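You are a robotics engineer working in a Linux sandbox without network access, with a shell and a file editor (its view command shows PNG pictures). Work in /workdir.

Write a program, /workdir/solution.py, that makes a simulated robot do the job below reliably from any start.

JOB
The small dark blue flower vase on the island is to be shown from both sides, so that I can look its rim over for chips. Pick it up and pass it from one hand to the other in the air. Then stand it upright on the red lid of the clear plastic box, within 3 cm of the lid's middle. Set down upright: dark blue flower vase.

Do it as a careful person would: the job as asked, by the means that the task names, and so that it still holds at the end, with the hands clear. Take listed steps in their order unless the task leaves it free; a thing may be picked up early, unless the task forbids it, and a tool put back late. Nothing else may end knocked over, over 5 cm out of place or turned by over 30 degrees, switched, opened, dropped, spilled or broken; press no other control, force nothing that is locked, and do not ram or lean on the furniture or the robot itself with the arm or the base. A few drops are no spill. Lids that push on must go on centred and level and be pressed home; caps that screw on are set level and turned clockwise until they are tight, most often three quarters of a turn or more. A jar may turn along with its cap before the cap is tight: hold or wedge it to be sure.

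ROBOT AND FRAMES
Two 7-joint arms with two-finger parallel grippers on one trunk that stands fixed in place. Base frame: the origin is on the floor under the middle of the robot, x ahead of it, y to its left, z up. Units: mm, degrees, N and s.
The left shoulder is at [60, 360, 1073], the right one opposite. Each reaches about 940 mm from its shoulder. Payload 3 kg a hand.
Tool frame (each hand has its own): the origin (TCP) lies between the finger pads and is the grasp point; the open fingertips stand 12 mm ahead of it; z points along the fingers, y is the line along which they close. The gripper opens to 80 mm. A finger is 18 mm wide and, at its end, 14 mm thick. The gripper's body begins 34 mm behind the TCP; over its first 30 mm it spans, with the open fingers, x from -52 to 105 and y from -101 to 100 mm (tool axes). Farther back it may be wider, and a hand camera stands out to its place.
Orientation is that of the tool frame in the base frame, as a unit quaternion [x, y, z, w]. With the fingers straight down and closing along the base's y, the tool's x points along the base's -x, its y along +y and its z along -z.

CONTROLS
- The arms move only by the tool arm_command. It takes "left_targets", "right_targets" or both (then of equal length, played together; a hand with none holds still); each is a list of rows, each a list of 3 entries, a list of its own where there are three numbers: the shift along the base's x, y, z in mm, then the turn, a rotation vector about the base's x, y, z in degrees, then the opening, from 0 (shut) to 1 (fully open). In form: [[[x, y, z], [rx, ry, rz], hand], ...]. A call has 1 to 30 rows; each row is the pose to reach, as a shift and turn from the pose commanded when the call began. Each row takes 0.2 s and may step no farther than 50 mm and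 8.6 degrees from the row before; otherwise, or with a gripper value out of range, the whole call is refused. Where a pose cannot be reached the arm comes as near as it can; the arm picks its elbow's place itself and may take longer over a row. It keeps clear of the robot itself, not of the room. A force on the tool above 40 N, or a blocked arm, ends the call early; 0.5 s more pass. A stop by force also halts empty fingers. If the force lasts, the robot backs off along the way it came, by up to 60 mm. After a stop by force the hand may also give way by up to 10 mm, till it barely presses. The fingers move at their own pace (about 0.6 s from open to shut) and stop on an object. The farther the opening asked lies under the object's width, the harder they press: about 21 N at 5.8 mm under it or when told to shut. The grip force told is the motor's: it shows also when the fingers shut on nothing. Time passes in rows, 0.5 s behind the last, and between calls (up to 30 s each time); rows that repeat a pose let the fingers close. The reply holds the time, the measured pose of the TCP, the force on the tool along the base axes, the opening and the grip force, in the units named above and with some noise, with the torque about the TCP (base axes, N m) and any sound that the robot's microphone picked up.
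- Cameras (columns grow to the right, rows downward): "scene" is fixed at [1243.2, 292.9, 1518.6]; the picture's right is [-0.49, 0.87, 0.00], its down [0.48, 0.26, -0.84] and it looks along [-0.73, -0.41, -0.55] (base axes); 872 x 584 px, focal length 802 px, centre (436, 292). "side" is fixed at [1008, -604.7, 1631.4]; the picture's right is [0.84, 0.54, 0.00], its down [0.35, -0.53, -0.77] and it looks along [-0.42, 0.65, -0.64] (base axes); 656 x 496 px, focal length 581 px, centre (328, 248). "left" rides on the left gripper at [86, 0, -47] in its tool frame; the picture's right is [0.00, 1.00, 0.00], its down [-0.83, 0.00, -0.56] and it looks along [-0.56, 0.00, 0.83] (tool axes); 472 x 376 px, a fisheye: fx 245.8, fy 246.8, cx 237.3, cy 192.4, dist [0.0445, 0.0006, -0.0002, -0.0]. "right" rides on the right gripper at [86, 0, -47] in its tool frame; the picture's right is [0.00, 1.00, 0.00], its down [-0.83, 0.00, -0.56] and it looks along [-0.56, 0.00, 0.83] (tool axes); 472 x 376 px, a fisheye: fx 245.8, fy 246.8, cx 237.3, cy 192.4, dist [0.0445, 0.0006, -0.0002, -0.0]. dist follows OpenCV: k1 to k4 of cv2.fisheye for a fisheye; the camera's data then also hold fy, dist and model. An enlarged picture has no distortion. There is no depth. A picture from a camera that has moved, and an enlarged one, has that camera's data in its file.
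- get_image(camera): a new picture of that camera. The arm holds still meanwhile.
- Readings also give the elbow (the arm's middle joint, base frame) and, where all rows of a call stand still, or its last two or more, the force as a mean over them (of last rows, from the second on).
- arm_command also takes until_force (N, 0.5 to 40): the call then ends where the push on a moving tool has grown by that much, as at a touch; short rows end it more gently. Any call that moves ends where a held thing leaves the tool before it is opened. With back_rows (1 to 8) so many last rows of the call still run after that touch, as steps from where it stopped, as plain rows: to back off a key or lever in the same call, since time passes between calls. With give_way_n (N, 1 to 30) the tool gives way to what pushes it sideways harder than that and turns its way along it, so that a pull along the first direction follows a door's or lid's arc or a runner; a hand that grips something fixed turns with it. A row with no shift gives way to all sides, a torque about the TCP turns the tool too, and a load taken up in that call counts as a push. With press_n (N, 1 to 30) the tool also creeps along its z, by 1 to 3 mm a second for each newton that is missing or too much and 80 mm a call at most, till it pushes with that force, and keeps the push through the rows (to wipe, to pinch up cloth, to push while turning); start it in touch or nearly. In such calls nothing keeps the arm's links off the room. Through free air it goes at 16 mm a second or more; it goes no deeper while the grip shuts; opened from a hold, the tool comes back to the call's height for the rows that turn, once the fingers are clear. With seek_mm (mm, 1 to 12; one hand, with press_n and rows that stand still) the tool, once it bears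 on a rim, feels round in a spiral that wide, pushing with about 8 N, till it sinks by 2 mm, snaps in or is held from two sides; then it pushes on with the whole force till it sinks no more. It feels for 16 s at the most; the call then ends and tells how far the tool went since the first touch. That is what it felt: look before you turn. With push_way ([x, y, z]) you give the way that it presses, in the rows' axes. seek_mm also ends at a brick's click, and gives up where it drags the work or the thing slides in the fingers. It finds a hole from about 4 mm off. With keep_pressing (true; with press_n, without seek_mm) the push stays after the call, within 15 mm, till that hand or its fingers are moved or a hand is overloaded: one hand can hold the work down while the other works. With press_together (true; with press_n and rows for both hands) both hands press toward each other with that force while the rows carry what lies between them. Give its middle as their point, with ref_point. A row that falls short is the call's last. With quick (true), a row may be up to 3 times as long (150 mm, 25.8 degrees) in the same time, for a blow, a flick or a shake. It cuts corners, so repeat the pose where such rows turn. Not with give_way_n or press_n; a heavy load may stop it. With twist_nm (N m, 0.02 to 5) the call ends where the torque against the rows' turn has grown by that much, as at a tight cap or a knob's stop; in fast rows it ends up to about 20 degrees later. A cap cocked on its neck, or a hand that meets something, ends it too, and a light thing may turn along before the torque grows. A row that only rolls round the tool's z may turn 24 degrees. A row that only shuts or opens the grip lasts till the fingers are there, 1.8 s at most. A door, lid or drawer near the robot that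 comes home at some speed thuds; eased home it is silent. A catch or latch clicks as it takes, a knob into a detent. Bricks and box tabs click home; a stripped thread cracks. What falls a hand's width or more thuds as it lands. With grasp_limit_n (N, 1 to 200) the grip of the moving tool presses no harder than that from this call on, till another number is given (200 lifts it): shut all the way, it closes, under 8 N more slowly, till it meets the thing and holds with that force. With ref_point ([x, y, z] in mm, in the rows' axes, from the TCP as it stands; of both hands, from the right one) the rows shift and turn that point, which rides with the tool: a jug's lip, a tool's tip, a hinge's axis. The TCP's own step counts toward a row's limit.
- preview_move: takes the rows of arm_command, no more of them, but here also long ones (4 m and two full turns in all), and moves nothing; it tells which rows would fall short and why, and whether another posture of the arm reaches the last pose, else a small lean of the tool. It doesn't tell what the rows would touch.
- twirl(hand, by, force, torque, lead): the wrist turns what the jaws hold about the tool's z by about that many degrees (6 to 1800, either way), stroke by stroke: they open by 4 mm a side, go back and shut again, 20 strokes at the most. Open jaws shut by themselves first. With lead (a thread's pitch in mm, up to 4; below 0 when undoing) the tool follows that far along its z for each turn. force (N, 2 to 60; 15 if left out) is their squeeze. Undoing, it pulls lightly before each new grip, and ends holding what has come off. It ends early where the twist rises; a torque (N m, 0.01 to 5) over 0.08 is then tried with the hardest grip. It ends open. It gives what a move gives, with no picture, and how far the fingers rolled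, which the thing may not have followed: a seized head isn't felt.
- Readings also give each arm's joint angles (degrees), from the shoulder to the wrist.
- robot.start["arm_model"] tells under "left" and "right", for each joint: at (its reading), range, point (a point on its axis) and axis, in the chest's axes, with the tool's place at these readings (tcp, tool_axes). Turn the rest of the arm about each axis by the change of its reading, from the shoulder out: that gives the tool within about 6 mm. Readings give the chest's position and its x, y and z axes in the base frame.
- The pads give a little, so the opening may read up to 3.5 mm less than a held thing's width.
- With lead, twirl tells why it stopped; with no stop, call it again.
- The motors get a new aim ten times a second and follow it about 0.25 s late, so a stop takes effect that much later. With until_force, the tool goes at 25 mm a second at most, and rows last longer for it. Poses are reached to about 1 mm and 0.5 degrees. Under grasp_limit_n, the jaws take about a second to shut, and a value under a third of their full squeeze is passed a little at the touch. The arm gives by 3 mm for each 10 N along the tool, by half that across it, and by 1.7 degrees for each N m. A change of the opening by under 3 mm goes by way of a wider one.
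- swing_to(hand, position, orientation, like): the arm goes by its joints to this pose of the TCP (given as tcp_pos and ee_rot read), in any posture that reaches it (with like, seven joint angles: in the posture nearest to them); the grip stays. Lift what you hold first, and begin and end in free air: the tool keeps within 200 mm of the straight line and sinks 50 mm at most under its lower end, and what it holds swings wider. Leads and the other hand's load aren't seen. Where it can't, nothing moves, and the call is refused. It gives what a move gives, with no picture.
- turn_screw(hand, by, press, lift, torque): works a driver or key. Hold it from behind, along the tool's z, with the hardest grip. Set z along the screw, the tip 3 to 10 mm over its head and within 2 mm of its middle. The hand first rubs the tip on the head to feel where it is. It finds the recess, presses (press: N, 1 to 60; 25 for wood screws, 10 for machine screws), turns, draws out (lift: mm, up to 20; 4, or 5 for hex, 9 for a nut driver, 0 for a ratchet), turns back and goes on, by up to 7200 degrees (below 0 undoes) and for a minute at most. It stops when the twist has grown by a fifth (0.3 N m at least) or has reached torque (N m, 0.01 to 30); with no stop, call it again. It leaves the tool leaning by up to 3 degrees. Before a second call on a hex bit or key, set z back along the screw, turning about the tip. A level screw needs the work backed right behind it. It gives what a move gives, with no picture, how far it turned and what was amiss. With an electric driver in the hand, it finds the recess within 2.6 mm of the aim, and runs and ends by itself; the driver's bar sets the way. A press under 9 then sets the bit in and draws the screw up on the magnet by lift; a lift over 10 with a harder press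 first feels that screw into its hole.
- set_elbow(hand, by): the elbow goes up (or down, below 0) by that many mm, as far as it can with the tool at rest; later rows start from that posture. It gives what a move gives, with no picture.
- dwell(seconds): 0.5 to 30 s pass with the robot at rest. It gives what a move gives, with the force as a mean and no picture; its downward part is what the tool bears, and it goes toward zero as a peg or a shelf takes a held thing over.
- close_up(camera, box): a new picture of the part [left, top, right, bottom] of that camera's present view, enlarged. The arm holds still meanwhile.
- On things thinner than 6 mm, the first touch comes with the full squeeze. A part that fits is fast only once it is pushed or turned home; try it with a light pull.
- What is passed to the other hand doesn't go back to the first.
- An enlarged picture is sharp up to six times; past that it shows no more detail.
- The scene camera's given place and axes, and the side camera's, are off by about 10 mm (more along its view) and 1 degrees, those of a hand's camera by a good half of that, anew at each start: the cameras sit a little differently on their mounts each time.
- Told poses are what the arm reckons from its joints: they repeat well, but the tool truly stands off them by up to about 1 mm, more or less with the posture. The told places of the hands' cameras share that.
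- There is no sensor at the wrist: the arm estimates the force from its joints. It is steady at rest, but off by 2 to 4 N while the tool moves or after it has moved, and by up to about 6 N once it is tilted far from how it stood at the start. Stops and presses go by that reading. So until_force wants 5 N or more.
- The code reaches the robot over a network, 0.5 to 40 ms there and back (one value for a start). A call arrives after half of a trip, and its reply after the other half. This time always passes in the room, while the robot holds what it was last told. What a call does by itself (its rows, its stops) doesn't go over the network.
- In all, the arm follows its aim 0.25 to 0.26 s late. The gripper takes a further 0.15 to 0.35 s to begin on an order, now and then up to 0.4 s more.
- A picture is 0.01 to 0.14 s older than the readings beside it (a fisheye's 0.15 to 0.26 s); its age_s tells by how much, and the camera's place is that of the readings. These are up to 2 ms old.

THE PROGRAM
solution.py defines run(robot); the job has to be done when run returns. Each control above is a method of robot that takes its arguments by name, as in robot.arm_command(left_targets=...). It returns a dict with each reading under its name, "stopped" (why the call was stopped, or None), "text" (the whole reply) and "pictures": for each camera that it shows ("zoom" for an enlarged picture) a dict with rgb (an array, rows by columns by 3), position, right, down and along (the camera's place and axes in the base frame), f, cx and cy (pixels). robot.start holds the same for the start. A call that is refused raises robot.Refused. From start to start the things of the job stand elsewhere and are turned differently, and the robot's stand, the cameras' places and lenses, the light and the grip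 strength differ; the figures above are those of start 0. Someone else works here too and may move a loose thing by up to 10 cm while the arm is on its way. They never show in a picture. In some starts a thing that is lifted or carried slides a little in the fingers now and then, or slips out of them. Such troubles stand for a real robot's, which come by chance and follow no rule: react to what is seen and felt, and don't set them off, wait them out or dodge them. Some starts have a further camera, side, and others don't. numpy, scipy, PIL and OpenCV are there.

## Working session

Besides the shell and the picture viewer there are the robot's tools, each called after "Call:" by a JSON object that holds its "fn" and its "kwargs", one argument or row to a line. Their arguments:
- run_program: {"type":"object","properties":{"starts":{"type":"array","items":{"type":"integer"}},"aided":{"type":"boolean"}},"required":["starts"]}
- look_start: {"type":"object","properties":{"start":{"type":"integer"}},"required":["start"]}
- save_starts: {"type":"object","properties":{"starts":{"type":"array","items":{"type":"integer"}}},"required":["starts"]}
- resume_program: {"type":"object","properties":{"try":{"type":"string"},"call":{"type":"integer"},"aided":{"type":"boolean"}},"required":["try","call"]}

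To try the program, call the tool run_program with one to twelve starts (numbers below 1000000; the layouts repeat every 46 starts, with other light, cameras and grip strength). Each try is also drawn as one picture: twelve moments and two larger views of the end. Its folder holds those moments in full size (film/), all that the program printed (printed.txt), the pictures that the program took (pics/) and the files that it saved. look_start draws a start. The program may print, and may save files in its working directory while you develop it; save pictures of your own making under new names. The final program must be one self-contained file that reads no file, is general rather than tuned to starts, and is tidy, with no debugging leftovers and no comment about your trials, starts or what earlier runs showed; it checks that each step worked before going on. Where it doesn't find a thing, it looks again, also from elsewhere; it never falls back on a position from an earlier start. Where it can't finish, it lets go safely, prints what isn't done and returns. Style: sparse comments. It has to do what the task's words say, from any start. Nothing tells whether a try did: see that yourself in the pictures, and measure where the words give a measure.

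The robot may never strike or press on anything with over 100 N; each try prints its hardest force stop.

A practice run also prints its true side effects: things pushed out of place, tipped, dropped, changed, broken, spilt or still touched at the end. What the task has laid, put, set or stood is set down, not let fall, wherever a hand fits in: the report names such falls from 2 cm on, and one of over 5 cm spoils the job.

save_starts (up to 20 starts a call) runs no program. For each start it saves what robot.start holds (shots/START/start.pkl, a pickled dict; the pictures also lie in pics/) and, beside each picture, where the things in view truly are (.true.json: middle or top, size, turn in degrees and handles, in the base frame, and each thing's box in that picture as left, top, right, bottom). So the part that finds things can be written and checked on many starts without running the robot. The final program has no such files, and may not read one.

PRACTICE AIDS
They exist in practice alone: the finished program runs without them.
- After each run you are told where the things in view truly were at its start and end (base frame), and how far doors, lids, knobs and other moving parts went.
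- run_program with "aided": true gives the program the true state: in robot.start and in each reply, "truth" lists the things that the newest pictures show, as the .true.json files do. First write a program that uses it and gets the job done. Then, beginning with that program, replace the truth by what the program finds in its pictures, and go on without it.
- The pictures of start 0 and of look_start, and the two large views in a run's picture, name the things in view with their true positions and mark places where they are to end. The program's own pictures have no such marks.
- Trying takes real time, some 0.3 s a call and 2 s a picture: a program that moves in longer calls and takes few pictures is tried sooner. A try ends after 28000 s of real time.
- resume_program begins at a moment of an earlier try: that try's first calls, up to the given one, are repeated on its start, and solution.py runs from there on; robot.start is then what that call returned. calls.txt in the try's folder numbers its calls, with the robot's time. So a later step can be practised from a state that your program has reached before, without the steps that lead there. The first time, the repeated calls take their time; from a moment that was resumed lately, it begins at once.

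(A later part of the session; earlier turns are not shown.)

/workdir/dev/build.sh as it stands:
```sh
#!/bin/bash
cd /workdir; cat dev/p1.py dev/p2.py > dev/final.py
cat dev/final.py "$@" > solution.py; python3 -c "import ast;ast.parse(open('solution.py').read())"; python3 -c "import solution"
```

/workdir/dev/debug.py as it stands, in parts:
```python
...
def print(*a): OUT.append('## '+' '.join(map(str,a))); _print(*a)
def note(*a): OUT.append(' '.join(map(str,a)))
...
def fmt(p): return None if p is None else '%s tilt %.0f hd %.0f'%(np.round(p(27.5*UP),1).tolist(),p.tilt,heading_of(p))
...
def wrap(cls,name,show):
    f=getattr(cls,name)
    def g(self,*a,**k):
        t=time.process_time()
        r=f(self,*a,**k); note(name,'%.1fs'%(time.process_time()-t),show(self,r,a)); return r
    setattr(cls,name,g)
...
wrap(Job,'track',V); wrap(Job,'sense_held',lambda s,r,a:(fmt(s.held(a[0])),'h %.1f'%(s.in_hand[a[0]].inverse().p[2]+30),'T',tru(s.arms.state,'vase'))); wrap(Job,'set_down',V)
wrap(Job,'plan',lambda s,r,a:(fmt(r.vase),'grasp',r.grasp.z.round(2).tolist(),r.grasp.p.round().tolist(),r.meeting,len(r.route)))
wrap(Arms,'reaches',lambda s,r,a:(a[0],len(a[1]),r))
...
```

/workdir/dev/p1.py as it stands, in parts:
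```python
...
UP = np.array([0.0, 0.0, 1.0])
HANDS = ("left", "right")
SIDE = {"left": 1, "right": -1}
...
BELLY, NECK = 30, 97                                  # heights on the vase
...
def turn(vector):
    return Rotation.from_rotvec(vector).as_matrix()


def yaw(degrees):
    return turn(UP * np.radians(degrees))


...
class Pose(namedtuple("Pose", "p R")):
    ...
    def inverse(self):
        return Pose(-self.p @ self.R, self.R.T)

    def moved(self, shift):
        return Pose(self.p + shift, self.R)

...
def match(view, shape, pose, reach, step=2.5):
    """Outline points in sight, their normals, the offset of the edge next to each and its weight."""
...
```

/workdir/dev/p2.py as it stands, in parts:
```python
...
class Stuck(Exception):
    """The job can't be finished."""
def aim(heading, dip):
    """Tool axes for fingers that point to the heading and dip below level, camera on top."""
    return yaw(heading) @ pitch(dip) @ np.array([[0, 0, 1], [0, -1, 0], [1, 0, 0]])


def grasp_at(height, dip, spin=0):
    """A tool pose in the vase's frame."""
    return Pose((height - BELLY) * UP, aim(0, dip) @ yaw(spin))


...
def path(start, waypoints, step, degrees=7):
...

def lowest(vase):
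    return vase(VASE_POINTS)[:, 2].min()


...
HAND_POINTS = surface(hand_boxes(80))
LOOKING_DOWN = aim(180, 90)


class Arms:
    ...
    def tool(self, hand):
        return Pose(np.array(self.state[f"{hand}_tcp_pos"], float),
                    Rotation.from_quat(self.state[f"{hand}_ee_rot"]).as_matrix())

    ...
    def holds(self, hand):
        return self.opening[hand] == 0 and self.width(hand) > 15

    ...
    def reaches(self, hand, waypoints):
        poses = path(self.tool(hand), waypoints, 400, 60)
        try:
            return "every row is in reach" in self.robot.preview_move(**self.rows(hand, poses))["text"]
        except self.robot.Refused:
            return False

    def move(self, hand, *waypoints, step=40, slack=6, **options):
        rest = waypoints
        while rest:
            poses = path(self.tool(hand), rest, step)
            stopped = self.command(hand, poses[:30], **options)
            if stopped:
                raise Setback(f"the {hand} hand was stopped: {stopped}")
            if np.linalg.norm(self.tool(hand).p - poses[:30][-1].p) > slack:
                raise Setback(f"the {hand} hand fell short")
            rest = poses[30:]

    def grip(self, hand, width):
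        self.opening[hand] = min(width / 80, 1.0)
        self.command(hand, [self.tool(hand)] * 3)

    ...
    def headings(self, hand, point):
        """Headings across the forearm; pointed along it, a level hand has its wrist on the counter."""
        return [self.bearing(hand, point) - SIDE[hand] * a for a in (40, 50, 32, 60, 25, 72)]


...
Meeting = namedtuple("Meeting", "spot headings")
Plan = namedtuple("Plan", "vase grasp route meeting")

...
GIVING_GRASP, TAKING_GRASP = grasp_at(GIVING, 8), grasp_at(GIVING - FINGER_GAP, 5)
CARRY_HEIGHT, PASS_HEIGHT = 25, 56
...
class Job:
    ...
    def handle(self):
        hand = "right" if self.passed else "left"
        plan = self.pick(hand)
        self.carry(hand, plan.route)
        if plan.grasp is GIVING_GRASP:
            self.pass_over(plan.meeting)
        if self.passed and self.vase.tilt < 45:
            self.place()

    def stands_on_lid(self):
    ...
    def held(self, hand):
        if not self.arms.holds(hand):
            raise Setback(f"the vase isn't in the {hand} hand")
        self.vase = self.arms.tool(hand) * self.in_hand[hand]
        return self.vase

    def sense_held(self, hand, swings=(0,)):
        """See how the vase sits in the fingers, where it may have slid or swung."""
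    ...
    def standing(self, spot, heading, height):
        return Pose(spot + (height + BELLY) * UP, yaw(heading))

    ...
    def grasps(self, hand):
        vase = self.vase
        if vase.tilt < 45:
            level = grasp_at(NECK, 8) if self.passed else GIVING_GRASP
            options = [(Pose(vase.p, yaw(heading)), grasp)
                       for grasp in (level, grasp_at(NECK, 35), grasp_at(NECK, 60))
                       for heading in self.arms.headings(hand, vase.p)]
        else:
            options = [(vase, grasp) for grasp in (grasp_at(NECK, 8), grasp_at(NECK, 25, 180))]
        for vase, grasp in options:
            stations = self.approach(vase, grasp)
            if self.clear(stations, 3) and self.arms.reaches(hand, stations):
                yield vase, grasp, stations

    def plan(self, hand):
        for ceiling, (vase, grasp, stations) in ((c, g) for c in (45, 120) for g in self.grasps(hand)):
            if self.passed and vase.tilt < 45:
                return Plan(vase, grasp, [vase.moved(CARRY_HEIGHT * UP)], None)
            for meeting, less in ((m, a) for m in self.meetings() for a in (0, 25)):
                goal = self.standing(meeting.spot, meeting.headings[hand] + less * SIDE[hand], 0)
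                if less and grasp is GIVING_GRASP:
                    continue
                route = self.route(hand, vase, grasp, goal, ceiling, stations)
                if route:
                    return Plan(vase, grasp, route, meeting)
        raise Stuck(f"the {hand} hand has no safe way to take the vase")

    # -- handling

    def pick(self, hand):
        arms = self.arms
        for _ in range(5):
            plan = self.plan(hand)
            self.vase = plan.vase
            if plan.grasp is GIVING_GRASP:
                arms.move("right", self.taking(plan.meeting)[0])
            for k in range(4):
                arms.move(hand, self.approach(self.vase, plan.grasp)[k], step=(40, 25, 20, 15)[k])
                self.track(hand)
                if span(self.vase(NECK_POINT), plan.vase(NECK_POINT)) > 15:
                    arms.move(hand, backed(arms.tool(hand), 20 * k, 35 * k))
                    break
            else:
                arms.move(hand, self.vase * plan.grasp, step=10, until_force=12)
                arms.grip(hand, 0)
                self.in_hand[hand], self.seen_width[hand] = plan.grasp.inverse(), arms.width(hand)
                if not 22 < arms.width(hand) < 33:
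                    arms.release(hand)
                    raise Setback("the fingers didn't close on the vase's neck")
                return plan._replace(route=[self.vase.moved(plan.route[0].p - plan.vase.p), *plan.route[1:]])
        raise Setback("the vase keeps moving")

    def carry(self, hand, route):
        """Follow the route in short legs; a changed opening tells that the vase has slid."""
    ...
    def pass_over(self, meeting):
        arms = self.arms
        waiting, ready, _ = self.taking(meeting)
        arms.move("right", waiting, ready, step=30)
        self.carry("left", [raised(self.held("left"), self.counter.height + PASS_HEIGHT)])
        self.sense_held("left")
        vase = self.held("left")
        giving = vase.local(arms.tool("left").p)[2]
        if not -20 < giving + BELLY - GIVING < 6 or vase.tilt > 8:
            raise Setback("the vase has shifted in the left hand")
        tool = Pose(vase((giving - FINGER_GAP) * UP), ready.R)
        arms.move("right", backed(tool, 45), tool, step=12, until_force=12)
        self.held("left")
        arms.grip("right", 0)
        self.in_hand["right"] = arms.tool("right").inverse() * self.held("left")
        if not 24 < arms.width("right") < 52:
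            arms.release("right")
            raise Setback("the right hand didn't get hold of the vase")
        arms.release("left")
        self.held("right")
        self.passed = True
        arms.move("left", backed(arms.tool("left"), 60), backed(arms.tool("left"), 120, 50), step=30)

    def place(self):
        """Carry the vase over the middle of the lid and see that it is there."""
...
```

```bash
cd /workdir; cp dev/p2.py dev/p2_v1.py; python3 - <<'E'
s=open('dev/p2.py').read()
def rep(a,b):
    global s
    assert s.count(a)==1,(a,s.count(a))
    s=s.replace(a,b)
rep('''def lowest(vase):''','''def swept(start, waypoints):
    """The first leg takes the wrist straight there; the TCP's own line may leave the arm's reach."""
    wrists = path(start * WRIST, [waypoints[0] * WRIST], 400, 20)
    return [pose * WRIST.inverse() for pose in wrists] + list(waypoints[1:])


def lowest(vase):''')
rep('''LOOKING_DOWN = aim(180, 90)
''','''LOOKING_DOWN = aim(180, 90)
WRIST = Pose(-210 * UP, np.eye(3))
''')
rep('''        poses = path(self.tool(hand), waypoints, 400, 60)
''','''        poses = path(self.tool(hand), swept(self.tool(hand), waypoints), 400, 60)
''')
rep('''        rest = waypoints
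''','''        rest = swept(self.tool(hand), waypoints)
''')
rep('''Plan = namedtuple("Plan", "vase grasp route meeting")''','''Plan = namedtuple("Plan", "hand vase grasp route meeting")''')
rep('''        hand = "right" if self.passed else "left"
        plan = self.pick(hand)
        self.carry(hand, plan.route)
        if plan.grasp is GIVING_GRASP:
            self.pass_over(plan.meeting)
        if self.passed and self.vase.tilt < 45:
            self.place()
''','''        plan = self.pick()
        self.carry(plan.hand, plan.route)
        if plan.vase.tilt > 45:
            self.sense_held(plan.hand, swings=range(-40, 41, 10))
        if plan.grasp is GIVING_GRASP:
            self.pass_over(plan.meeting)
        if self.passed:
            self.place()
''')
rep('''            level = grasp_at(NECK, 8) if self.passed else GIVING_GRASP
''','''            level = GIVING_GRASP if hand == "left" else grasp_at(NECK, 8)
''')
rep('''    def plan(self, hand):
        for ceiling, (vase, grasp, stations) in ((c, g) for c in (45, 120) for g in self.grasps(hand)):
            if self.passed and vase.tilt < 45:
                return Plan(vase, grasp, [vase.moved(CARRY_HEIGHT * UP)], None)
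            for meeting, less in ((m, a) for m in self.meetings() for a in (0, 25)):
                goal = self.standing(meeting.spot, meeting.headings[hand] + less * SIDE[hand], 0)
                if less and grasp is GIVING_GRASP:
                    continue
                route = self.route(hand, vase, grasp, goal, ceiling, stations)
                if route:
                    return Plan(vase, grasp, route, meeting)
        raise Stuck(f"the {hand} hand has no safe way to take the vase")
''','''    def plan(self):
        """A grasp and a low route. Before the pass, the right hand only brings the vase to the left one."""
        meetings = list(self.meetings())
        for ceiling, hand in product((45, 130), ["right"] if self.passed else HANDS):
            for vase, grasp, stations in self.grasps(hand):
                if self.passed and vase.tilt < 45:
                    return Plan(hand, vase, grasp, [vase.moved(CARRY_HEIGHT * UP)], None)
                for meeting, less in product(meetings, (0,) if grasp is GIVING_GRASP else (0, 25)):
                    goal = self.standing(meeting.spot, meeting.headings[hand] + less * SIDE[hand], 0)
                    route = self.route(hand, vase, grasp, goal, ceiling, stations)
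                    if route:
                        return Plan(hand, vase, grasp, route, meeting)
        raise Stuck("there is no safe way to take the vase")
''')
rep('''    def pick(self, hand):
        arms = self.arms
        for _ in range(5):
            plan = self.plan(hand)
            self.vase = plan.vase
''','''    def pick(self):
        arms = self.arms
        for _ in range(5):
            plan = self.plan()
            hand, self.vase = plan.hand, plan.vase
''')
rep('''        self.held("left")
        arms.grip("right", 0)
        self.in_hand["right"] = arms.tool("right").inverse() * self.held("left")
''','''        self.in_hand["right"] = arms.tool("right").inverse() * self.held("left")
        arms.grip("right", 0)
        self.held("left")
''')
open('dev/p2.py','w').write(s)
s=open('dev/debug.py').read()
rep("wrap(Job,'plan',lambda s,r,a:(fmt(r.vase),","wrap(Job,'plan',lambda s,r,a:(r.hand,fmt(r.vase),")
open('dev/debug.py','w').write(s)
E
cat > dev/drop.py <<'E'

# ---- development only: let the vase fall once, to practise the recovery
import os
_command=Arms.command
DROP={'n':0,'done':False,'rs':None}
def command(self,hand,poses,**o):
    if DROP['rs'] is None:
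        rs=DROP['rs']=np.random.RandomState(int(abs(self.robot.start['left_tcp_pos'][0])*10+SEED))
        DROP['hand']=HANDS[rs.rand()<P_RIGHT]; DROP['at']=rs.randint(0,5) if DROP['hand']=='right' else rs.randint(0,2)
    rs=DROP['rs']
    if not DROP['done'] and hand==DROP['hand'] and self.holds(hand) and sys._getframe(2).f_code.co_name=='carry':
        DROP['n']+=1
        if DROP['n']>DROP['at']:
            DROP['done']=True
            _command(self,hand,poses[:rs.randint(1,len(poses)+1)],**o)
            if self.holds(hand):
                t=self.tool(hand); v=JOB[0].held(hand)
                if TILT:
                    g=Pose(t.p+max(0,JOB[0].counter.height+45-lowest(v))*UP,turn(yaw(rs.rand()*360)[:,0]*np.radians(TILT))@t.R)
                    _command(self,hand,path(t,[g],20))
                note('## DROP',hand,DROP['at'],'height',round(lowest(v)-JOB[0].counter.height))
                self.opening[hand]=0.6; _command(self,hand,[self.tool(hand)]*3)
                _command(self,hand,[self.tool(hand).moved(15*UP)]*3)
                self.opening[hand]=0; _command(self,hand,[self.tool(hand)]*3)
            return 'the held thing left the tool'
    return _command(self,hand,poses,**o)
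Arms.command=command
E
echo "SEED=1;P_RIGHT=1.0;TILT=0" > dev/cfg.py; dev/build.sh dev/debug.py dev/cfg.py dev/drop.py
```

```text
(no output)
```

Call:
{"fn": "run_program", "kwargs": {
  "starts": [2,15,16,18,19,20,22,23],
  "aided": true
}}

```text
start 2: the program ran to its end; ended at 108 s after 85 calls; force stops 0; side effects: bud vase tipped; bud vase was dropped, not set down; picture: runs/013_start2/film.png
truly, at the start (base frame, mm): dark blue bud vase middle [860.0, -10.0, 972.0], turned -90.0 degrees; lid middle [820.0, -260.0, 973.0], turned -90.0 degrees
truly, at the end (base frame, mm): dark blue bud vase middle [841.0, -49.0, 939.0], turned 81.0 degrees; lid middle [820.0, -260.0, 973.0], turned -90.0 degrees; food box middle [820.0, -260.0, 944.0], turned -90.0 degrees
truly, parts that move: vent key slides from 0 (shut) to 2 (open) mm: -0 at the start, -0 to -0 on the way, -0 at the end; island utensil drawer slides from 0 (shut) to 360 (open) mm: 0 at the start, 0 to 0 on the way, 0 at the end; island spoon drawer slides from 0 (shut) to 360 (open) mm: 0 at the start, 0 to 0 on the way, 0 at the end
Looking again, as the right hand was stopped: the held thing left the tool.
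Not done: standing it on the lid, as there is no safe way to take the vase.

start 15: the program ran to its end; ended at 92 s after 95 calls; force stops 0; side effects: bud vase tipped; bud vase was dropped, not set down; picture: runs/013_start15/film.png
truly, at the start (base frame, mm): dark blue bud vase middle [905.0, 100.0, 972.0], turned -90.0 degrees; lid middle [865.0, -150.0, 973.0], turned -90.0 degrees; food box middle [865.0, -150.0, 944.0], turned -90.0 degrees
truly, at the end (base frame, mm): dark blue bud vase middle [686.0, 116.0, 937.0], turned -103.0 degrees; lid middle [865.0, -150.0, 973.0], turned -90.0 degrees; food box middle [865.0, -150.0, 944.0], turned -90.0 degrees
truly, parts that move: vent key slides from 0 (shut) to 2 (open) mm: -0 at the start, -0 to -0 on the way, -0 at the end; island utensil drawer slides from 0 (shut) to 360 (open) mm: 0 at the start, 0 to 0 on the way, 0 at the end; island spoon drawer slides from 0 (shut) to 360 (open) mm: 0 at the start, 0 to 0 on the way, 0 at the end
Looking again, as the right hand was stopped: the held thing left the tool.
Not done: standing it on the lid, as there is no safe way to take the vase.

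start 16: the program ran to its end; ended at 87 s after 75 calls; force stops 0; side effects: bud vase tipped; picture: runs/013_start16/film.png
truly, at the start (base frame, mm): dark blue bud vase middle [860.0, 177.0, 972.0], turned -90.0 degrees; lid middle [820.0, -73.0, 973.0], turned -90.0 degrees; food box middle [820.0, -73.0, 944.0], turned -90.0 degrees
truly, at the end (base frame, mm): dark blue bud vase middle [836.0, 156.0, 939.0], turned 138.0 degrees; lid middle [820.0, -73.0, 973.0], turned -90.0 degrees; food box middle [820.0, -73.0, 944.0], turned -90.0 degrees
truly, parts that move: island utensil drawer slides from 0 (shut) to 360 (open) mm: 0 at the start, 0 to 0 on the way, 0 at the end
Looking again, as the right hand was stopped: the held thing left the tool.
Not done: standing it on the lid, as there is no safe way to take the vase.

start 18: the program ran to its end; ended at 109 s after 99 calls; force stops 0; side effects: bud vase tipped; picture: runs/013_start18/film.png
truly, at the start (base frame, mm): dark blue bud vase middle [810.0, 34.0, 972.0], turned -90.0 degrees; lid middle [770.0, -216.0, 973.0], turned -90.0 degrees; food box middle [770.0, -216.0, 944.0], turned -90.0 degrees
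truly, at the end (base frame, mm): dark blue bud vase middle [911.0, 17.0, 939.0], turned -90.0 degrees; lid middle [770.0, -216.0, 973.0], turned -90.0 degrees; food box middle [770.0, -216.0, 944.0], turned -90.0 degrees
truly, parts that move: vent key slides from 0 (shut) to 2 (open) mm: -0 at the start, -0 to -0 on the way, -0 at the end; island utensil drawer slides from 0 (shut) to 360 (open) mm: 0 at the start, 0 to 0 on the way, 0 at the end; island spoon drawer slides from 0 (shut) to 360 (open) mm: 0 at the start, 0 to 0 on the way, 0 at the end
Looking again, as the left hand was stopped: stopped in row 5 (left hand): the held thing left the tool; the commanded pose is now the measured one.
Looking again, as the vase isn't in the left hand.
Not done: passing the vase over and standing it on the lid, as there is no safe way to take the vase.

start 19: the program ran to its end; ended at 156 s after 151 calls; force stops 0; side effects: none; picture: runs/013_start19/film.png
truly, at the start (base frame, mm): dark blue bud vase middle [915.0, 100.0, 972.0], turned -90.0 degrees; lid middle [875.0, -150.0, 973.0], turned -90.0 degrees; food box middle [875.0, -150.0, 944.0], turned -90.0 degrees
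truly, at the end (base frame, mm): dark blue bud vase middle [874.0, -147.0, 1036.0], turned -131.0 degrees; lid middle [875.0, -150.0, 973.0], turned -90.0 degrees; vent key middle [731.0, -552.0, 920.0], slid to -0.0 (shut 0.0, open 2.0); food box middle [875.0, -150.0, 944.0], turned -90.0 degrees
truly, parts that move: vent key slides from 0 (shut) to 2 (open) mm: -0 at the start, -0 to -0 on the way, -0 at the end; island utensil drawer slides from 0 (shut) to 360 (open) mm: 0 at the start, 0 to 0 on the way, 0 at the end; island spoon drawer slides from 0 (shut) to 360 (open) mm: 0 at the start, 0 to 0 on the way, 0 at the end
Looking again, as the right hand was stopped: the held thing left the tool.
Done: the vase went from hand to hand and stands on the lid.

start 20: the program ran to its end; ended at 88 s after 74 calls; force stops 0; side effects: bud vase tipped; bud vase was dropped, not set down; picture: runs/013_start20/film.png
truly, at the start (base frame, mm): dark blue bud vase middle [810.0, -22.0, 972.0], turned -90.0 degrees; lid middle [770.0, -272.0, 973.0], turned -90.0 degrees; food box middle [770.0, -272.0, 944.0], turned -90.0 degrees; vent key middle [731.0, -552.0, 920.0], slid to -0.0 (shut 0.0, open 2.0)
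truly, at the end (base frame, mm): dark blue bud vase middle [807.0, -62.0, 939.0], turned 93.0 degrees; lid middle [770.0, -272.0, 973.0], turned -90.0 degrees; food box middle [770.0, -272.0, 944.0], turned -90.0 degrees; vent key middle [731.0, -552.0, 920.0], slid to -0.0 (shut 0.0, open 2.0)
truly, parts that move: vent key slides from 0 (shut) to 2 (open) mm: -0 at the start, -0 to -0 on the way, -0 at the end; island utensil drawer slides from 0 (shut) to 360 (open) mm: 0 at the start, 0 to 0 on the way, 0 at the end; island spoon drawer slides from 0 (shut) to 360 (open) mm: 0 at the start, 0 to 0 on the way, 0 at the end
Looking again, as the right hand was stopped: the held thing left the tool.
Not done: standing it on the lid, as there is no safe way to take the vase.

start 22: the program ran to its end; ended at 83 s after 70 calls; force stops 0; side effects: bud vase tipped; bud vase was dropped, not set down; picture: runs/013_start22/film.png
truly, at the start (base frame, mm): dark blue bud vase middle [760.0, 118.0, 972.0], turned -90.0 degrees; lid middle [720.0, -132.0, 973.0], turned -90.0 degrees; food box middle [720.0, -132.0, 944.0], turned -90.0 degrees
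truly, at the end (base frame, mm): dark blue bud vase middle [883.0, 64.0, 939.0], turned 67.0 degrees; lid middle [720.0, -132.0, 973.0], turned -90.0 degrees; food box middle [720.0, -132.0, 944.0], turned -90.0 degrees
truly, parts that move: vent key slides from 0 (shut) to 2 (open) mm: -0 at the start, -0 to -0 on the way, -0 at the end; island utensil drawer slides from 0 (shut) to 360 (open) mm: 0 at the start, 0 to 0 on the way, 0 at the end
Looking again, as the right hand was stopped: the held thing left the tool.
Not done: standing it on the lid, as there is no safe way to take the vase.

start 23: the program ran to its end; ended at 96 s after 99 calls; force stops 0; side effects: bud vase tipped; bud vase was dropped, not set down; picture: runs/013_start23/film.png
truly, at the start (base frame, mm): dark blue bud vase middle [760.0, 276.0, 972.0], turned -90.0 degrees; lid middle [720.0, 26.0, 973.0], turned -90.0 degrees; food box middle [720.0, 26.0, 944.0], turned -90.0 degrees
truly, at the end (base frame, mm): dark blue bud vase middle [719.0, 273.0, 939.0], turned 177.0 degrees; lid middle [720.0, 26.0, 973.0], turned -90.0 degrees; food box middle [720.0, 26.0, 944.0], turned -90.0 degrees
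truly, parts that move: island utensil drawer slides from 0 (shut) to 360 (open) mm: 0 at the start, 0 to 0 on the way, 0 at the end
Looking again, as the right hand was stopped: the held thing left the tool.
Not done: standing it on the lid, as there is no safe way to take the vase.
```

```bash
cd /workdir; grep -v "^reaches\|follow_lid\|^    search" runs/013_start18/out.txt | cut -c1-240 | tail -42; for s in 2 15 16 18 20 22 23; do echo == $s; grep "DROP\|^find_vase\|^survey" runs/013_start$s/out.txt | tail -3| cut -c1-200; awk '/^survey/{n=""} /^reaches/{n=n $3 $4 $5 " "} END{print n}' runs/013_start$s/out.txt | cut -c1-600; done
```

```text
  t30.4 left 3 [768.2, 116.6, 1100.9] w 80.2 80.2 F [1.0, -2.1, -1.0] elb 1329.9 T ([810.0, 34.0, 972.0], 0, -90.0) 
track 0.2s ('[808.8, 35.0, 972.4] tilt 0 hd -64', 'T', ([810.0, 34.0, 972.0], 0, -90.0))
  t33.1 left 4 [778.0, 96.9, 1039.0] w 80.2 80.2 F [0.6, -2.5, 0.7] elb 1303.0 T ([810.0, 34.0, 972.0], 0, -90.0) 
track 0.2s ('[808.6, 34.8, 972.4] tilt 0 hd -64', 'T', ([810.0, 34.0, 972.0], 0, -90.0))
  t35.4 left 3 [790.6, 68.2, 1024.3] w 80.2 80.2 F [0.7, -1.0, -1.2] elb 1283.9 T ([810.0, 34.0, 972.0], 0, -90.0) 
track 0.2s ('[807.9, 35.4, 972.4] tilt 0 hd -64', 'T', ([810.0, 34.0, 972.0], 0, -90.0))
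  t38.6 left 4 [808.3, 35.3, 1018.8] w 80.2 80.2 F [0.6, 0.0, -1.3] elb 1261.0 T ([810.0, 34.0, 972.0], 0, -90.0) 
  t40.3 left 3 [808.8, 34.9, 1018.8] w 28.5 80.2 F [0.0, -1.3, -1.4] elb 1261.0 T ([810.0, 34.0, 972.0], 1, -90.0) 
  t42.5 left 5 [807.5, 24.4, 1044.3] w 0.0 80.2 F [1.5, -1.6, 0.4] elb 1227.9 T ([811.0, 30.0, 972.0], 0, -98.0) stopped in row 5 (left hand): the held thing left the tool; the commanded pose i
## Looking again, as the left hand was stopped: stopped in row 5 (left hand): the held thing left the tool; the commanded pose is now the measured one.
  t44.2 left 3 [807.5, 24.4, 1044.3] w 79.8 80.2 F [1.4, -1.7, 0.1] elb 1227.9 T ([811.0, 30.0, 972.0], 0, -98.0) 
  t46.5 left 8 [798.7, 93.2, 1174.5] w 79.8 80.2 F [1.3, -0.3, -0.6] elb 1285.9 T ([811.0, 30.0, 972.0], 0, -98.0) 
  t51.3 left 21 [658.5, 265.4, 1225.3] w 79.8 80.2 F [0.1, -3.0, -0.1] elb 1373.1 T ([811.0, 30.0, 972.0], 0, -98.0) 
  t56.0 right 21 [657.8, -195.4, 1226.0] w 79.8 80.2 F [0.6, 0.1, 0.3] elb 1365.0 T ([811.0, 30.0, 972.0], 0, -98.0) 
find_lid 1.3s 0.81
find_vase 2.9s ('[810.1, 29.2, 972.5] tilt 0 hd 2', 0.75)
survey 4.5s (('[810.1, 29.2, 972.5] tilt 0 hd 2', 'T', ([811.0, 30.0, 972.0], 0, -98.0)), [766.5, -216.2, 983.0], ([770.0, -216.0, 973.0], 0, -90.0))
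plan 0.1s ('left', '[810.1, 29.2, 972.5] tilt 0 hd -64', 'grasp', [0.99, 0.0, -0.14], [0.0, 0.0, 74.0], Meeting(spot=array([808.        ,  24.        , 915.10220454]), headings={'left': -83, 'right': 83}), 4)
  t66.7 right 21 [785.3, -164.4, 1217.5] w 79.8 80.2 F [1.6, -1.2, -1.0] elb 1308.0 T ([811.0, 30.0, 972.0], 0, -98.0) 
  t71.4 left 21 [753.8, 144.8, 1166.1] w 79.8 80.2 F [-2.2, -1.7, -0.9] elb 1354.3 T ([811.0, 30.0, 972.0], 0, -98.0) 
track 0.2s ('[809.3, 32.1, 972.5] tilt 0 hd -64', 'T', ([811.0, 30.0, 972.0], 0, -98.0))
  t73.7 left 3 [769.3, 112.0, 1101.2] w 79.8 80.2 F [-0.2, -1.5, -0.4] elb 1328.0 T ([811.0, 30.0, 972.0], 0, -98.0) 
track 0.2s ('[809.7, 30.9, 972.5] tilt 0 hd -64', 'T', ([811.0, 30.0, 972.0], 0, -98.0))
  t76.2 left 4 [779.5, 92.6, 1038.2] w 79.8 80.2 F [-1.0, -2.5, 0.4] elb 1300.0 T ([811.0, 30.0, 972.0], 0, -98.0) 
track 0.2s ('[809.5, 30.7, 972.5] tilt 0 hd -64', 'T', ([811.0, 30.0, 972.0], 0, -98.0))
  t78.5 left 3 [792.6, 64.1, 1024.2] w 79.8 80.2 F [-1.7, -1.9, -0.7] elb 1281.9 T ([811.0, 30.0, 972.0], 0, -98.0) 
track 0.2s ('[809.0, 31.2, 972.5] tilt 0 hd -64', 'T', ([811.0, 30.0, 972.0], 0, -98.0))
  t81.7 left 4 [809.2, 31.4, 1019.4] w 79.8 80.2 F [0.4, -2.8, -2.2] elb 1259.9 T ([811.0, 30.0, 972.0], 0, -98.0) 
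  t83.6 left 3 [809.3, 31.2, 1019.1] w 28.9 80.2 F [0.8, -2.0, -1.8] elb 1259.1 T ([810.0, 29.0, 972.0], 1, -98.0) 
  t85.2 left 5 [807.3, 23.5, 1044.4] w 28.9 80.2 F [0.8, -2.0, -2.5] elb 1229.0 T ([808.0, 21.0, 997.0], 1, -116.0) 
  t87.3 right 8 [799.5, -44.5, 1076.7] w 28.9 80.2 F [0.1, -2.2, -1.4] elb 1250.2 T ([809.0, 22.0, 997.0], 1, -116.0) 
  t88.2 left 2 [807.7, 24.1, 1075.5] w 0.0 80.2 F [2.6, -3.5, -1.0] elb 1239.8 T ([867.0, 19.0, 964.0], 58, -98.0) 
## Looking again, as the vase isn't in the left hand.
  t89.9 left 3 [807.6, 23.9, 1075.7] w 80.2 80.2 F [2.5, -4.6, -0.4] elb 1239.8 T ([911.0, 17.0, 939.0], 100, -90.0) 
  t91.8 left 7 [799.4, 92.9, 1174.2] w 80.2 80.2 F [0.5, -2.7, -1.0] elb 1285.9 T ([911.0, 17.0, 939.0], 100, -90.0) 
  t93.8 right 7 [791.4, -114.0, 1171.9] w 80.2 80.2 F [0.8, -1.5, 0.1] elb 1292.9 T ([911.0, 17.0, 939.0], 100, -90.0) 
  t97.9 left 18 [657.2, 254.1, 1226.2] w 80.2 80.2 F [0.4, -1.0, 0.6] elb 1372.0 T ([911.0, 17.0, 939.0], 100, -90.0) 
  t102.6 right 21 [658.0, -205.4, 1225.6] w 80.2 80.2 F [-0.8, -0.1, 0.4] elb 1366.9 T ([911.0, 17.0, 939.0], 100, -90.0) 
find_lid 1.3s 0.81
find_vase 2.9s ('[871.7, -634.3, 940.3] tilt 100 hd 1', 0.62)
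survey 4.7s (('[871.7, -634.3, 940.3] tilt 100 hd 1', 'T', ([911.0, 17.0, 939.0], 100, -90.0)), [767.0, -216.4, 982.9], ([770.0, -216.0, 973.0], 0, -90.0))
## Not done: passing the vase over and standing it on the lid, as there is no safe way to take the vase.
== 2
find_vase 2.9s ('[839.8, -47.7, 936.3] tilt 100 hd 80', 0.51)
find_vase 3.0s ('[837.6, -49.9, 936.4] tilt 100 hd 80', 0.55)
survey 13.6s (('[837.6, -49.9, 936.4] tilt 100 hd 80', 'T', ([841.0, -49.0, 939.0], 100, 81.0)), [813.5, -260.5, 979.2], ([820.0, -260.0, 973.0], 0, -90.0))
('right',5,False) ('right',5,False) ('right',5,False) ('right',5,False) 
== 15
## DROP right 0 height 53
find_vase 2.8s ('[754.3, -646.1, 940.9] tilt 100 hd -55', 0.58)
survey 4.6s (('[754.3, -646.1, 940.9] tilt 100 hd -55', 'T', ([686.0, 116.0, 937.0], 103, -103.0)), [862.5, -150.1, 983.4], ([865.0, -150.0, 973.0], 0, -90.0))

== 16
## DROP right 1 height 45
find_vase 2.9s ('[830.9, 155.0, 942.1] tilt 100 hd 72', 0.67)
survey 4.7s (('[830.9, 155.0, 942.1] tilt 100 hd 72', 'T', ([836.0, 156.0, 939.0], 100, 138.0)), [815.0, -73.3, 984.7], ([820.0, -73.0, 973.0], 0, -90.0))
('right',5,False) ('right',5,False) ('right',5,False) ('right',5,False) 
== 18
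survey 4.5s (('[810.1, 29.2, 972.5] tilt 0 hd 2', 'T', ([811.0, 30.0, 972.0], 0, -98.0)), [766.5, -216.2, 983.0], ([770.0, -216.0, 973.0], 0, -90.0))
find_vase 2.9s ('[871.7, -634.3, 940.3] tilt 100 hd 1', 0.62)
survey 4.7s (('[871.7, -634.3, 940.3] tilt 100 hd 1', 'T', ([911.0, 17.0, 939.0], 100, -90.0)), [767.0, -216.4, 982.9], ([770.0, -216.0, 973.0], 0, -90.0))
('right',3,True) ('right',3,True) ('right',3,True) ('right',3,True) ('right',3,True) ('right',3,True) ('right',3,True) ('right',3,True) ('right',3,True) ('right',3,True) ('right',3,True) ('right',3,True) 
== 20
## DROP right 3 height 88
find_vase 2.9s ('[788.7, -60.9, 941.4] tilt 100 hd 65', 0.56)
survey 4.7s (('[788.7, -60.9, 941.4] tilt 100 hd 65', 'T', ([807.0, -62.0, 939.0], 100, 93.0)), [768.6, -272.1, 983.8], ([770.0, -272.0, 973.0], 0, -90.0))
('right',5,False) ('right',5,False) ('right',5,False) ('right',5,False) 
== 22
## DROP right 2 height 91
find_vase 2.8s ('[1278.0, 510.5, 940.9] tilt 100 hd 3', 0.56)
survey 4.6s (('[1278.0, 510.5, 940.9] tilt 100 hd 3', 'T', ([883.0, 64.0, 939.0], 100, 67.0)), [717.1, -132.3, 983.5], ([720.0, -132.0, 973.0], 0, -90.0))

== 23
## DROP right 2 height 60
find_vase 3.1s ('[1260.6, 631.2, 940.4] tilt 100 hd 4', 0.57)
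survey 4.9s (('[1260.6, 631.2, 940.4] tilt 100 hd 4', 'T', ([719.0, 273.0, 939.0], 100, 177.0)), [717.3, 24.9, 983.0], ([720.0, 26.0, 973.0], 0, -90.0))
```

```bash
cd /workdir; cat > dev/slides.py <<'E'
import re,glob,sys,ast
for d in sorted(sum([glob.glob(f'runs/{p}_*') for p in sys.argv[1:]],[])):
    last={};ev=[]
    for l in open(d+'/out.txt'):
        if 'DROP' in l: ev.append('DROP'); break
        m=re.match(r'  t([\d.]+) (\w+) (\d+) (\[.*?\]) w ([\d.-]+) ([\d.-]+) F .* T (\(.*?\)|None)(.*)',l)
        if not m or m[7]=='None': continue
        t,h=float(m[1]),m[2];p=ast.literal_eval(m[4]);w=float(m[5] if h=='left' else m[6]);T=ast.literal_eval(m[7])
        g=p[2]-T[0][2]+58
        off=((p[0]-T[0][0])**2+(p[1]-T[0][1])**2)**.5
        if h in last and w<5: ev.append(f'{h[0]} t{t} OUT from h{last[h][0]:.0f} tilt{T[1]:.0f} off{off:.0f} z{last[h][2]:.0f}->{p[2]-last[h][0]-914:.0f}'); del last[h]; continue
        if 15<w<60 and off<12 and (h not in last or w<last[h][1]+3):
            if h in last and abs(g-last[h][0])>2.5: ev.append(f'{h[0]} t{t} {last[h][0]:.0f}->{g:.0f} w{last[h][1]}->{w}')
            if h not in last: ev.append(f'[{h[0]}{g:.0f}]')
            last[h]=(g,w,T[0][2]-972)
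        elif h in last and w>60: del last[h]
    print(d[5:],' | '.join(ev))
E
python3 dev/slides.py 011 012 013
```

```text
011_start1 [l103] | [r79]
011_start17 [l105] | [r80] | r t57.2 80->87 w32.9->29.0
011_start21 [l105] | l t40.1 104->100 w28.2->27.6 | [r76]
011_start3 [l105] | [r81] | r t60.2 81->88 w31.4->27.0
011_start5 [l106] | [r81]
011_start7 [l104] | l t51.2 104->110 w28.7->29.3 | [r86]
012_start0 [l105] | [r81] | r t69.2 81->90 w32.1->26.5
012_start10 [l105] | [r80] | r t71.4 80->90 w32.3->25.8
012_start11 [l106] | [r82]
012_start12 [l104] | [r80] | r t57.8 80->89 w32.2->26.4
012_start13 [l105] | [r80] | r t57.0 80->90 w32.0->26.2
012_start14 [l106] | l t37.2 OUT from h106 tilt0 off17 z0->25 | [l106] | [r82] | r t100.7 82->88 w32.1->27.5
012_start15 [l104] | [r80]
012_start2 [l101] | [r79] | r t57.5 79->88 w33.5->26.9
012_start4 [l106] | l t49.7 OUT from h106 tilt0 off44 z0->24 | [l105] | [r81] | r t115.2 81->91 w32.0->26.1
012_start6 [l104] | [r81]
012_start8 [l104] | [r80]
012_start9 [l105] | [r81]
013_start15 [l106] | [r81] | DROP
013_start16 [l107] | [r84] | r t61.8 84->89 w30.0->26.5 | DROP
013_start18 [l105] | l t42.5 OUT from h105 tilt0 off7 z0->26 | [l105] | l t88.2 OUT from h105 tilt58 off60 z25->56
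013_start19 [l106] | [r82] | r t76.2 82->86 w30.8->27.8 | DROP
013_start2 [l101] | [r79] | r t62.4 79->90 w33.1->26.3 | DROP
013_start20 [l106] | [r83] | r t59.4 83->90 w30.7->26.4 | DROP
013_start22 [l106] | [r82] | r t63.3 82->88 w31.4->27.6 | DROP
013_start23 [l105] | [r82] | r t74.4 82->90 w31.4->26.0 | DROP
```

```bash
cd /workdir; ls runs/009_start4 runs/006_start4; cat dev/summ.py; for d in runs/006_* runs/009_* runs/005_* runs/010_*; do echo "$d: $(cat $d/printed.txt $d/out.txt 2>/dev/null| grep -i -c 'left the tool')"; done; sed -n 1,200p dev/aided1.py
```

```text
runs/006_start4:
calls.txt
film
film.png
log.pkl
out.txt
pics
printed.txt
solution.py

runs/009_start4:
calls.txt
film
film.png
log.pkl
pics
printed.txt
solution.py
import pickle,json,glob,os,numpy as np
for s in sorted(int(x) for x in os.listdir('shots')):
    d=pickle.load(open(f'shots/{s}/start.pkl','rb'))
    T={}
    seen={}
    for c in d['pictures']:
        for t in json.load(open(f'shots/{s}/pics/000_{c}.true.json'))['things']:
            T[t['name']]=t; seen.setdefault(t['name'],[]).append(c[:2])
    print(s,list(d['pictures']),'L',d['left_tcp_pos'],'R',d['right_tcp_pos'],'chest',d['chest position'], 'scene',d['pictures']['scene']['position'])
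    for n,t in T.items():
        print('    ',n,t['centre'],t.get('size'),t.get('yaw'),t.get('foot_top_z'),seen[n])
runs/006_start1: 1
runs/006_start10: 1
runs/006_start17: 1
runs/006_start19: 0
runs/006_start20: 0
runs/006_start21: 0
runs/006_start27: 0
runs/006_start3: 0
runs/006_start4: 0
runs/006_start5: 0
runs/006_start7: 0
runs/006_start9: 0
runs/009_start11: 0
runs/009_start12: 0
runs/009_start17: 0
runs/009_start18: 0
runs/009_start2: 0
runs/009_start24: 0
runs/009_start26: 0
runs/009_start28: 0
runs/009_start29: 0
runs/009_start4: 0
runs/009_start6: 0
runs/009_start8: 0
runs/005_start0: 0
runs/010_start0: 0
runs/010_start4: 0
import numpy as np, pickle
from scipy.spatial.transform import Rotation as Rot
def tool(az,t):
    a,t=np.radians([az,t])
    z=np.array([np.cos(a)*np.cos(t),np.sin(a)*np.cos(t),-np.sin(t)])
    y=np.array([np.sin(a),-np.cos(a),0])
    return np.stack([np.cross(y,z),y,z],1)
UP=np.array([0,0,1.])
OUT=[]
def print(*a): OUT.append(' '.join(map(str,a)))
class B:
    def __init__(s,robot):
        s.r=robot; s.st=dict(robot.start); s.g={'left':1,'right':1}; s.log=[]
    def note(s,r): s.st.update(r); return r
    def pose(s,h): return np.array(s.st[h+'_tcp_pos']),Rot.from_quat(s.st[h+'_ee_rot']).as_matrix()
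    def thing(s,n): return [t for t in s.st['truth'] if n in t['name']][0]
    def rep(s,tag,r=None):
        try: v=s.thing('vase'); v=(v['centre'],v['tilt'])
        except IndexError: v=None
        print(tag,'t',s.st['t'],'vase',v,'stop',r and r['stopped'] and r['stopped'][:70],*[(s.st[h+'_tcp_pos'],s.st[h+'_grip_width'],s.st[h+'_contact_force'][2]) for h in ['left','right']])
        if r and 'sound' in r['text']: print([l for l in r['text'].split('\n') if 'sound' in l])
    def move(s,h,p,R=None,step=35,tag='',**kw):
        p0,R0=s.pose(h); R=R0 if R is None else R
        rv=Rot.from_matrix(R@R0.T).as_rotvec(degrees=True); d=p-p0
        n=int(np.clip(np.ceil(max(np.linalg.norm(d)/step,np.linalg.norm(rv)/8)),1,30))
        rows=[[list(d*k/n),list(rv*k/n),s.g[h]] for k in range(1,n+1)]
        r=s.note(s.r.arm_command(**{h+'_targets':rows},**kw))
        p1,R1=s.pose(h)
        s.rep(f'{tag} {h} err {np.linalg.norm(p1-p):.1f} {np.degrees(Rot.from_matrix(R@R1.T).magnitude()):.1f}',r)
        return r
    def grip(s,h,g,**kw):
        s.g[h]=g
        r=s.note(s.r.arm_command(**{h+'_targets':[[[0,0,0],[0,0,0],g]]*3},**kw)); s.rep('grip',r)
    def pic(s,c,tag):
        r=s.note(s.r.get_image(camera=c))
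        s.log.append((tag,c,r['pictures'][c],{k:v for k,v in s.st.items() if k not in('pictures','text')}))
def run(robot):
    b=B(robot)
    try: go(b,robot)
    finally: pickle.dump(b.log,open('log.pkl','wb')); open('out.txt','w').write('\n'.join(OUT))
def go(b,robot):
    v=np.array(b.thing('vase')['centre']); v[2]=914
    RL=tool(-55,8)
    g=v+100*UP
    b.move('left',g-RL[:,2]*130+130*UP,RL,tag='look'); b.pic('left','look')
    for i in range(5):
        b.move('left',g-RL[:,2]*80+10*UP,RL,tag='pre'); b.note(robot.dwell(seconds=1)); b.pic('left','pre')
        v=np.array(b.thing('vase')['centre']); v[2]=914; g2=v+100*UP
        if np.linalg.norm(g2-g)<2: break
        g=g2
    b.move('left',g-RL[:,2]*45,RL,tag='pre2'); b.pic('left','pre2')
    b.move('left',g,RL,step=12,tag='in',until_force=10); b.pic('left','in')
    b.grip('left',0); b.pic('left','shut')
    b.move('left',g+30*UP,step=10,tag='lift'); b.pic('left','lift')
    h=np.array([min(v[0],800),v[1],914+80])
    RL=tool(-85,8); RR=tool(85,5)
    b.move('left',h+100*UP,RL,step=15,tag='ho'); b.pic('left','ho')
    gr=h+66*UP
    b.move('right',gr-RR[:,2]*150+130*UP,RR,tag='rlook'); b.pic('right','rlook')
    b.move('right',gr-RR[:,2]*80+10*UP,RR,tag='rpre'); b.pic('right','rpre')
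    b.move('right',gr,RR,step=12,tag='rin',until_force=10); b.pic('right','rin'); b.pic('left','rin'); b.pic('scene','rin');b.pic('side','rin')
    b.grip('right',0); b.pic('right','rshut')
    if b.st['right_grip_width']<20: return
    b.grip('left',1)
    b.move('left',h+100*UP-RL[:,2]*100,RL,step=20,tag='lout'); b.pic('left','lout'); b.pic('right','lout')
    b.note(robot.dwell(seconds=5)); b.rep('dwell')
    l=np.array(b.thing('lid')['centre']); l[2]=981
    RR=tool(70,5)
    b.move('right',l+(66+20)*UP,RR,step=20,tag='over'); b.pic('right','over'); b.pic('left','over')
    b.move('right',l+(66-8)*UP,RR,step=3,tag='down',until_force=5)
    b.grip('right',1)
    b.move('right',b.pose('right')[0]-RR[:,2]*90,RR,step=15,tag='out'); b.pic('right','out')
    b.move('right',b.pose('right')[0]-RR[:,2]*40+100*UP,RR,tag='up'); b.pic('right','up')
```

```bash
cd /workdir; for s in 1 10 17; do echo == $s; grep -n "" runs/006_start$s/out.txt | cut -c1-260 | grep -B3 -A2 "left the tool\|held thing"; done; diff runs/009_start4/solution.py dev/aided1.py | head -30
```

```text
== 1
4:in left err 0.9 0.3 t 10.3 vase ([860.0, 16.0, 972.0], 0) stop None ([859.8, 15.1, 1013.8], 79.9, -1.0) ([429.1, -293.7, 1268.5], 79.9, -1.3)
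5:grip t 12.3 vase ([860.0, 16.0, 972.0], 0) stop None ([859.9, 15.2, 1014.1], 28.1, -0.3) ([429.1, -293.7, 1268.4], 79.9, -1.0)
6:lift left err 1.0 0.2 t 13.4 vase ([861.0, 17.0, 1002.0], 0) stop None ([861.0, 16.3, 1044.0], 28.1, -3.1) ([429.4, -293.7, 1268.3], 79.9, -0.5)
7:ho left err 1.6 0.3 t 15.4 vase ([732.0, -28.0, 936.0], 103) stop stopped in row 6 (left hand): the held thing left the tool; the comman ([799.4, 17.2, 1093.2], 0.0, -1.5) ([429.2, -293.7, 1268.4], 79.9, 0.7)
8:rlook right err 1.0 0.5 t 19.1 vase ([732.0, -28.0, 936.0], 103) stop None ([799.1, 16.9, 1093.2], 0.0, -2.0) ([786.8, -133.6, 1203.7], 79.9, -2.7)
9:rpre right err 1.4 0.5 t 20.8 vase ([732.0, -28.0, 936.0], 103) stop None ([799.5, 17.4, 1092.9], 0.0, -2.3) ([793.0, -62.3, 1076.1], 79.9, -2.1)
== 10
4:in left err 0.2 0.2 t 10.6 vase ([810.0, 258.0, 972.0], 0) stop None ([810.1, 257.8, 1014.0], 80.1, 1.8) ([477.5, -85.3, 1264.1], 80.1, -0.9)
5:grip t 12.3 vase ([810.0, 258.0, 972.0], 0) stop None ([810.3, 257.7, 1014.2], 27.9, 2.0) ([477.6, -85.3, 1264.1], 80.1, -0.9)
6:lift left err 0.2 0.2 t 13.5 vase ([809.0, 257.0, 981.0], 1) stop None ([810.1, 258.1, 1043.9], 30.4, -0.6) ([477.7, -85.2, 1264.0], 80.1, 0.1)
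7:ho left err 29.6 17.9 t 14.7 vase ([808.0, 256.0, 972.0], 0) stop stopped in row 3 (left hand): the held thing left the tool; the comman ([805.9, 257.7, 1065.0], 0.0, 1.9) ([478.0, -84.5, 1263.9], 80.1, 0.5)
8:rlook right err 1.1 0.1 t 18.6 vase ([808.0, 256.0, 972.0], 0) stop None ([806.0, 257.5, 1064.8], 0.0, 1.9) ([787.1, 108.1, 1203.2], 80.1, 1.4)
9:rpre right err 2.8 0.2 t 20.2 vase ([808.0, 256.0, 972.0], 0) stop None ([805.9, 256.7, 1065.2], 0.0, -0.2) ([791.8, 178.6, 1079.5], 80.1, 0.2)
== 17
10:rpre right err 0.7 0.4 t 22.6 vase ([665.0, 34.0, 1051.0], 0) stop None ([664.6, 33.6, 1093.6], 28.1, -3.1) ([658.3, -45.6, 1076.3], 80.0, -2.0)
11:rin right err 0.9 0.2 t 26.4 vase ([665.0, 34.0, 1051.0], 0) stop None ([664.6, 33.6, 1093.4], 28.1, -1.0) ([665.8, 34.3, 1060.3], 80.0, -1.7)
12:grip t 28.1 vase ([665.0, 34.0, 1051.0], 0) stop None ([664.6, 33.6, 1093.4], 28.1, -2.1) ([665.7, 34.3, 1060.6], 41.2, -2.0)
13:grip t 29.5 vase ([668.0, 36.0, 972.0], 1) stop stopped in row 2 (right hand): the held thing left the tool; the comma ([664.7, 33.3, 1094.5], 80.0, 0.6) ([665.6, 34.2, 1060.6], 0.0, -3.0)
14:lout left err 0.6 0.3 t 31.2 vase ([667.0, 36.0, 972.0], 0) stop None ([656.2, 132.4, 1107.4], 80.0, 0.0) ([665.7, 34.0, 1060.4], 0.0, -2.5)
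15:dwell t 36.7 vase ([667.0, 36.0, 972.0], 0) stop None ([656.4, 132.5, 1107.3], 80.0, 0.9) ([665.6, 34.1, 1060.5], 0.0, -2.6)
9d8
< def print(*a): pass
11c10
< 
---
> def print(*a): OUT.append(' '.join(map(str,a)))
36c35
<         s.r.dwell(seconds=0.5); r=s.note(s.r.get_image(camera=c))
---
>         r=s.note(s.r.get_image(camera=c))
38d36
< 
41,58c39,73
<     for h in ['left','right']:
<         b.log.append(('start',h,robot.start['pictures'][h],{k:v for k,v in b.st.items() if k not in('pictures','text')}))
<     for h,sg in [('left',1),('right',-1)]:
<         b.move(h,b.pose(h)[0]+[0,80*sg,0]); b.pic(h,'shift')
<     for h,sg in [('left',1),('right',-1)]:
<         v=np.array(b.thing('vase')['centre']); v[2]=914
<         R=tool(-55*sg,8); g=v+100*UP
<         if h=='right' and np.hypot(v[0]-60,v[1]+360)>900: break
<         b.move(h,g-R[:,2]*130+130*UP,R); b.pic(h,'look')
<         b.move(h,g-R[:,2]*100+30*UP,R); b.note(robot.dwell(seconds=2)); b.pic(h,'pre')
<         v=np.array(b.thing('vase')['centre']); v[2]=914; g=v+100*UP
<         b.move(h,g-R[:,2]*60,R); b.pic(h,'pre2')
<         b.move(h,g-R[:,2]*20,R,step=15); b.pic(h,'in')
<         b.move(h,g-R[:,2]*80,R)
<         R2=tool(-70*sg,45)
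<         b.move(h,g-R2[:,2]*70+20*UP,R2); b.pic(h,'top')
<         b.move(h,g-R2[:,2]*200+[-100,150*sg,60],R2)
```

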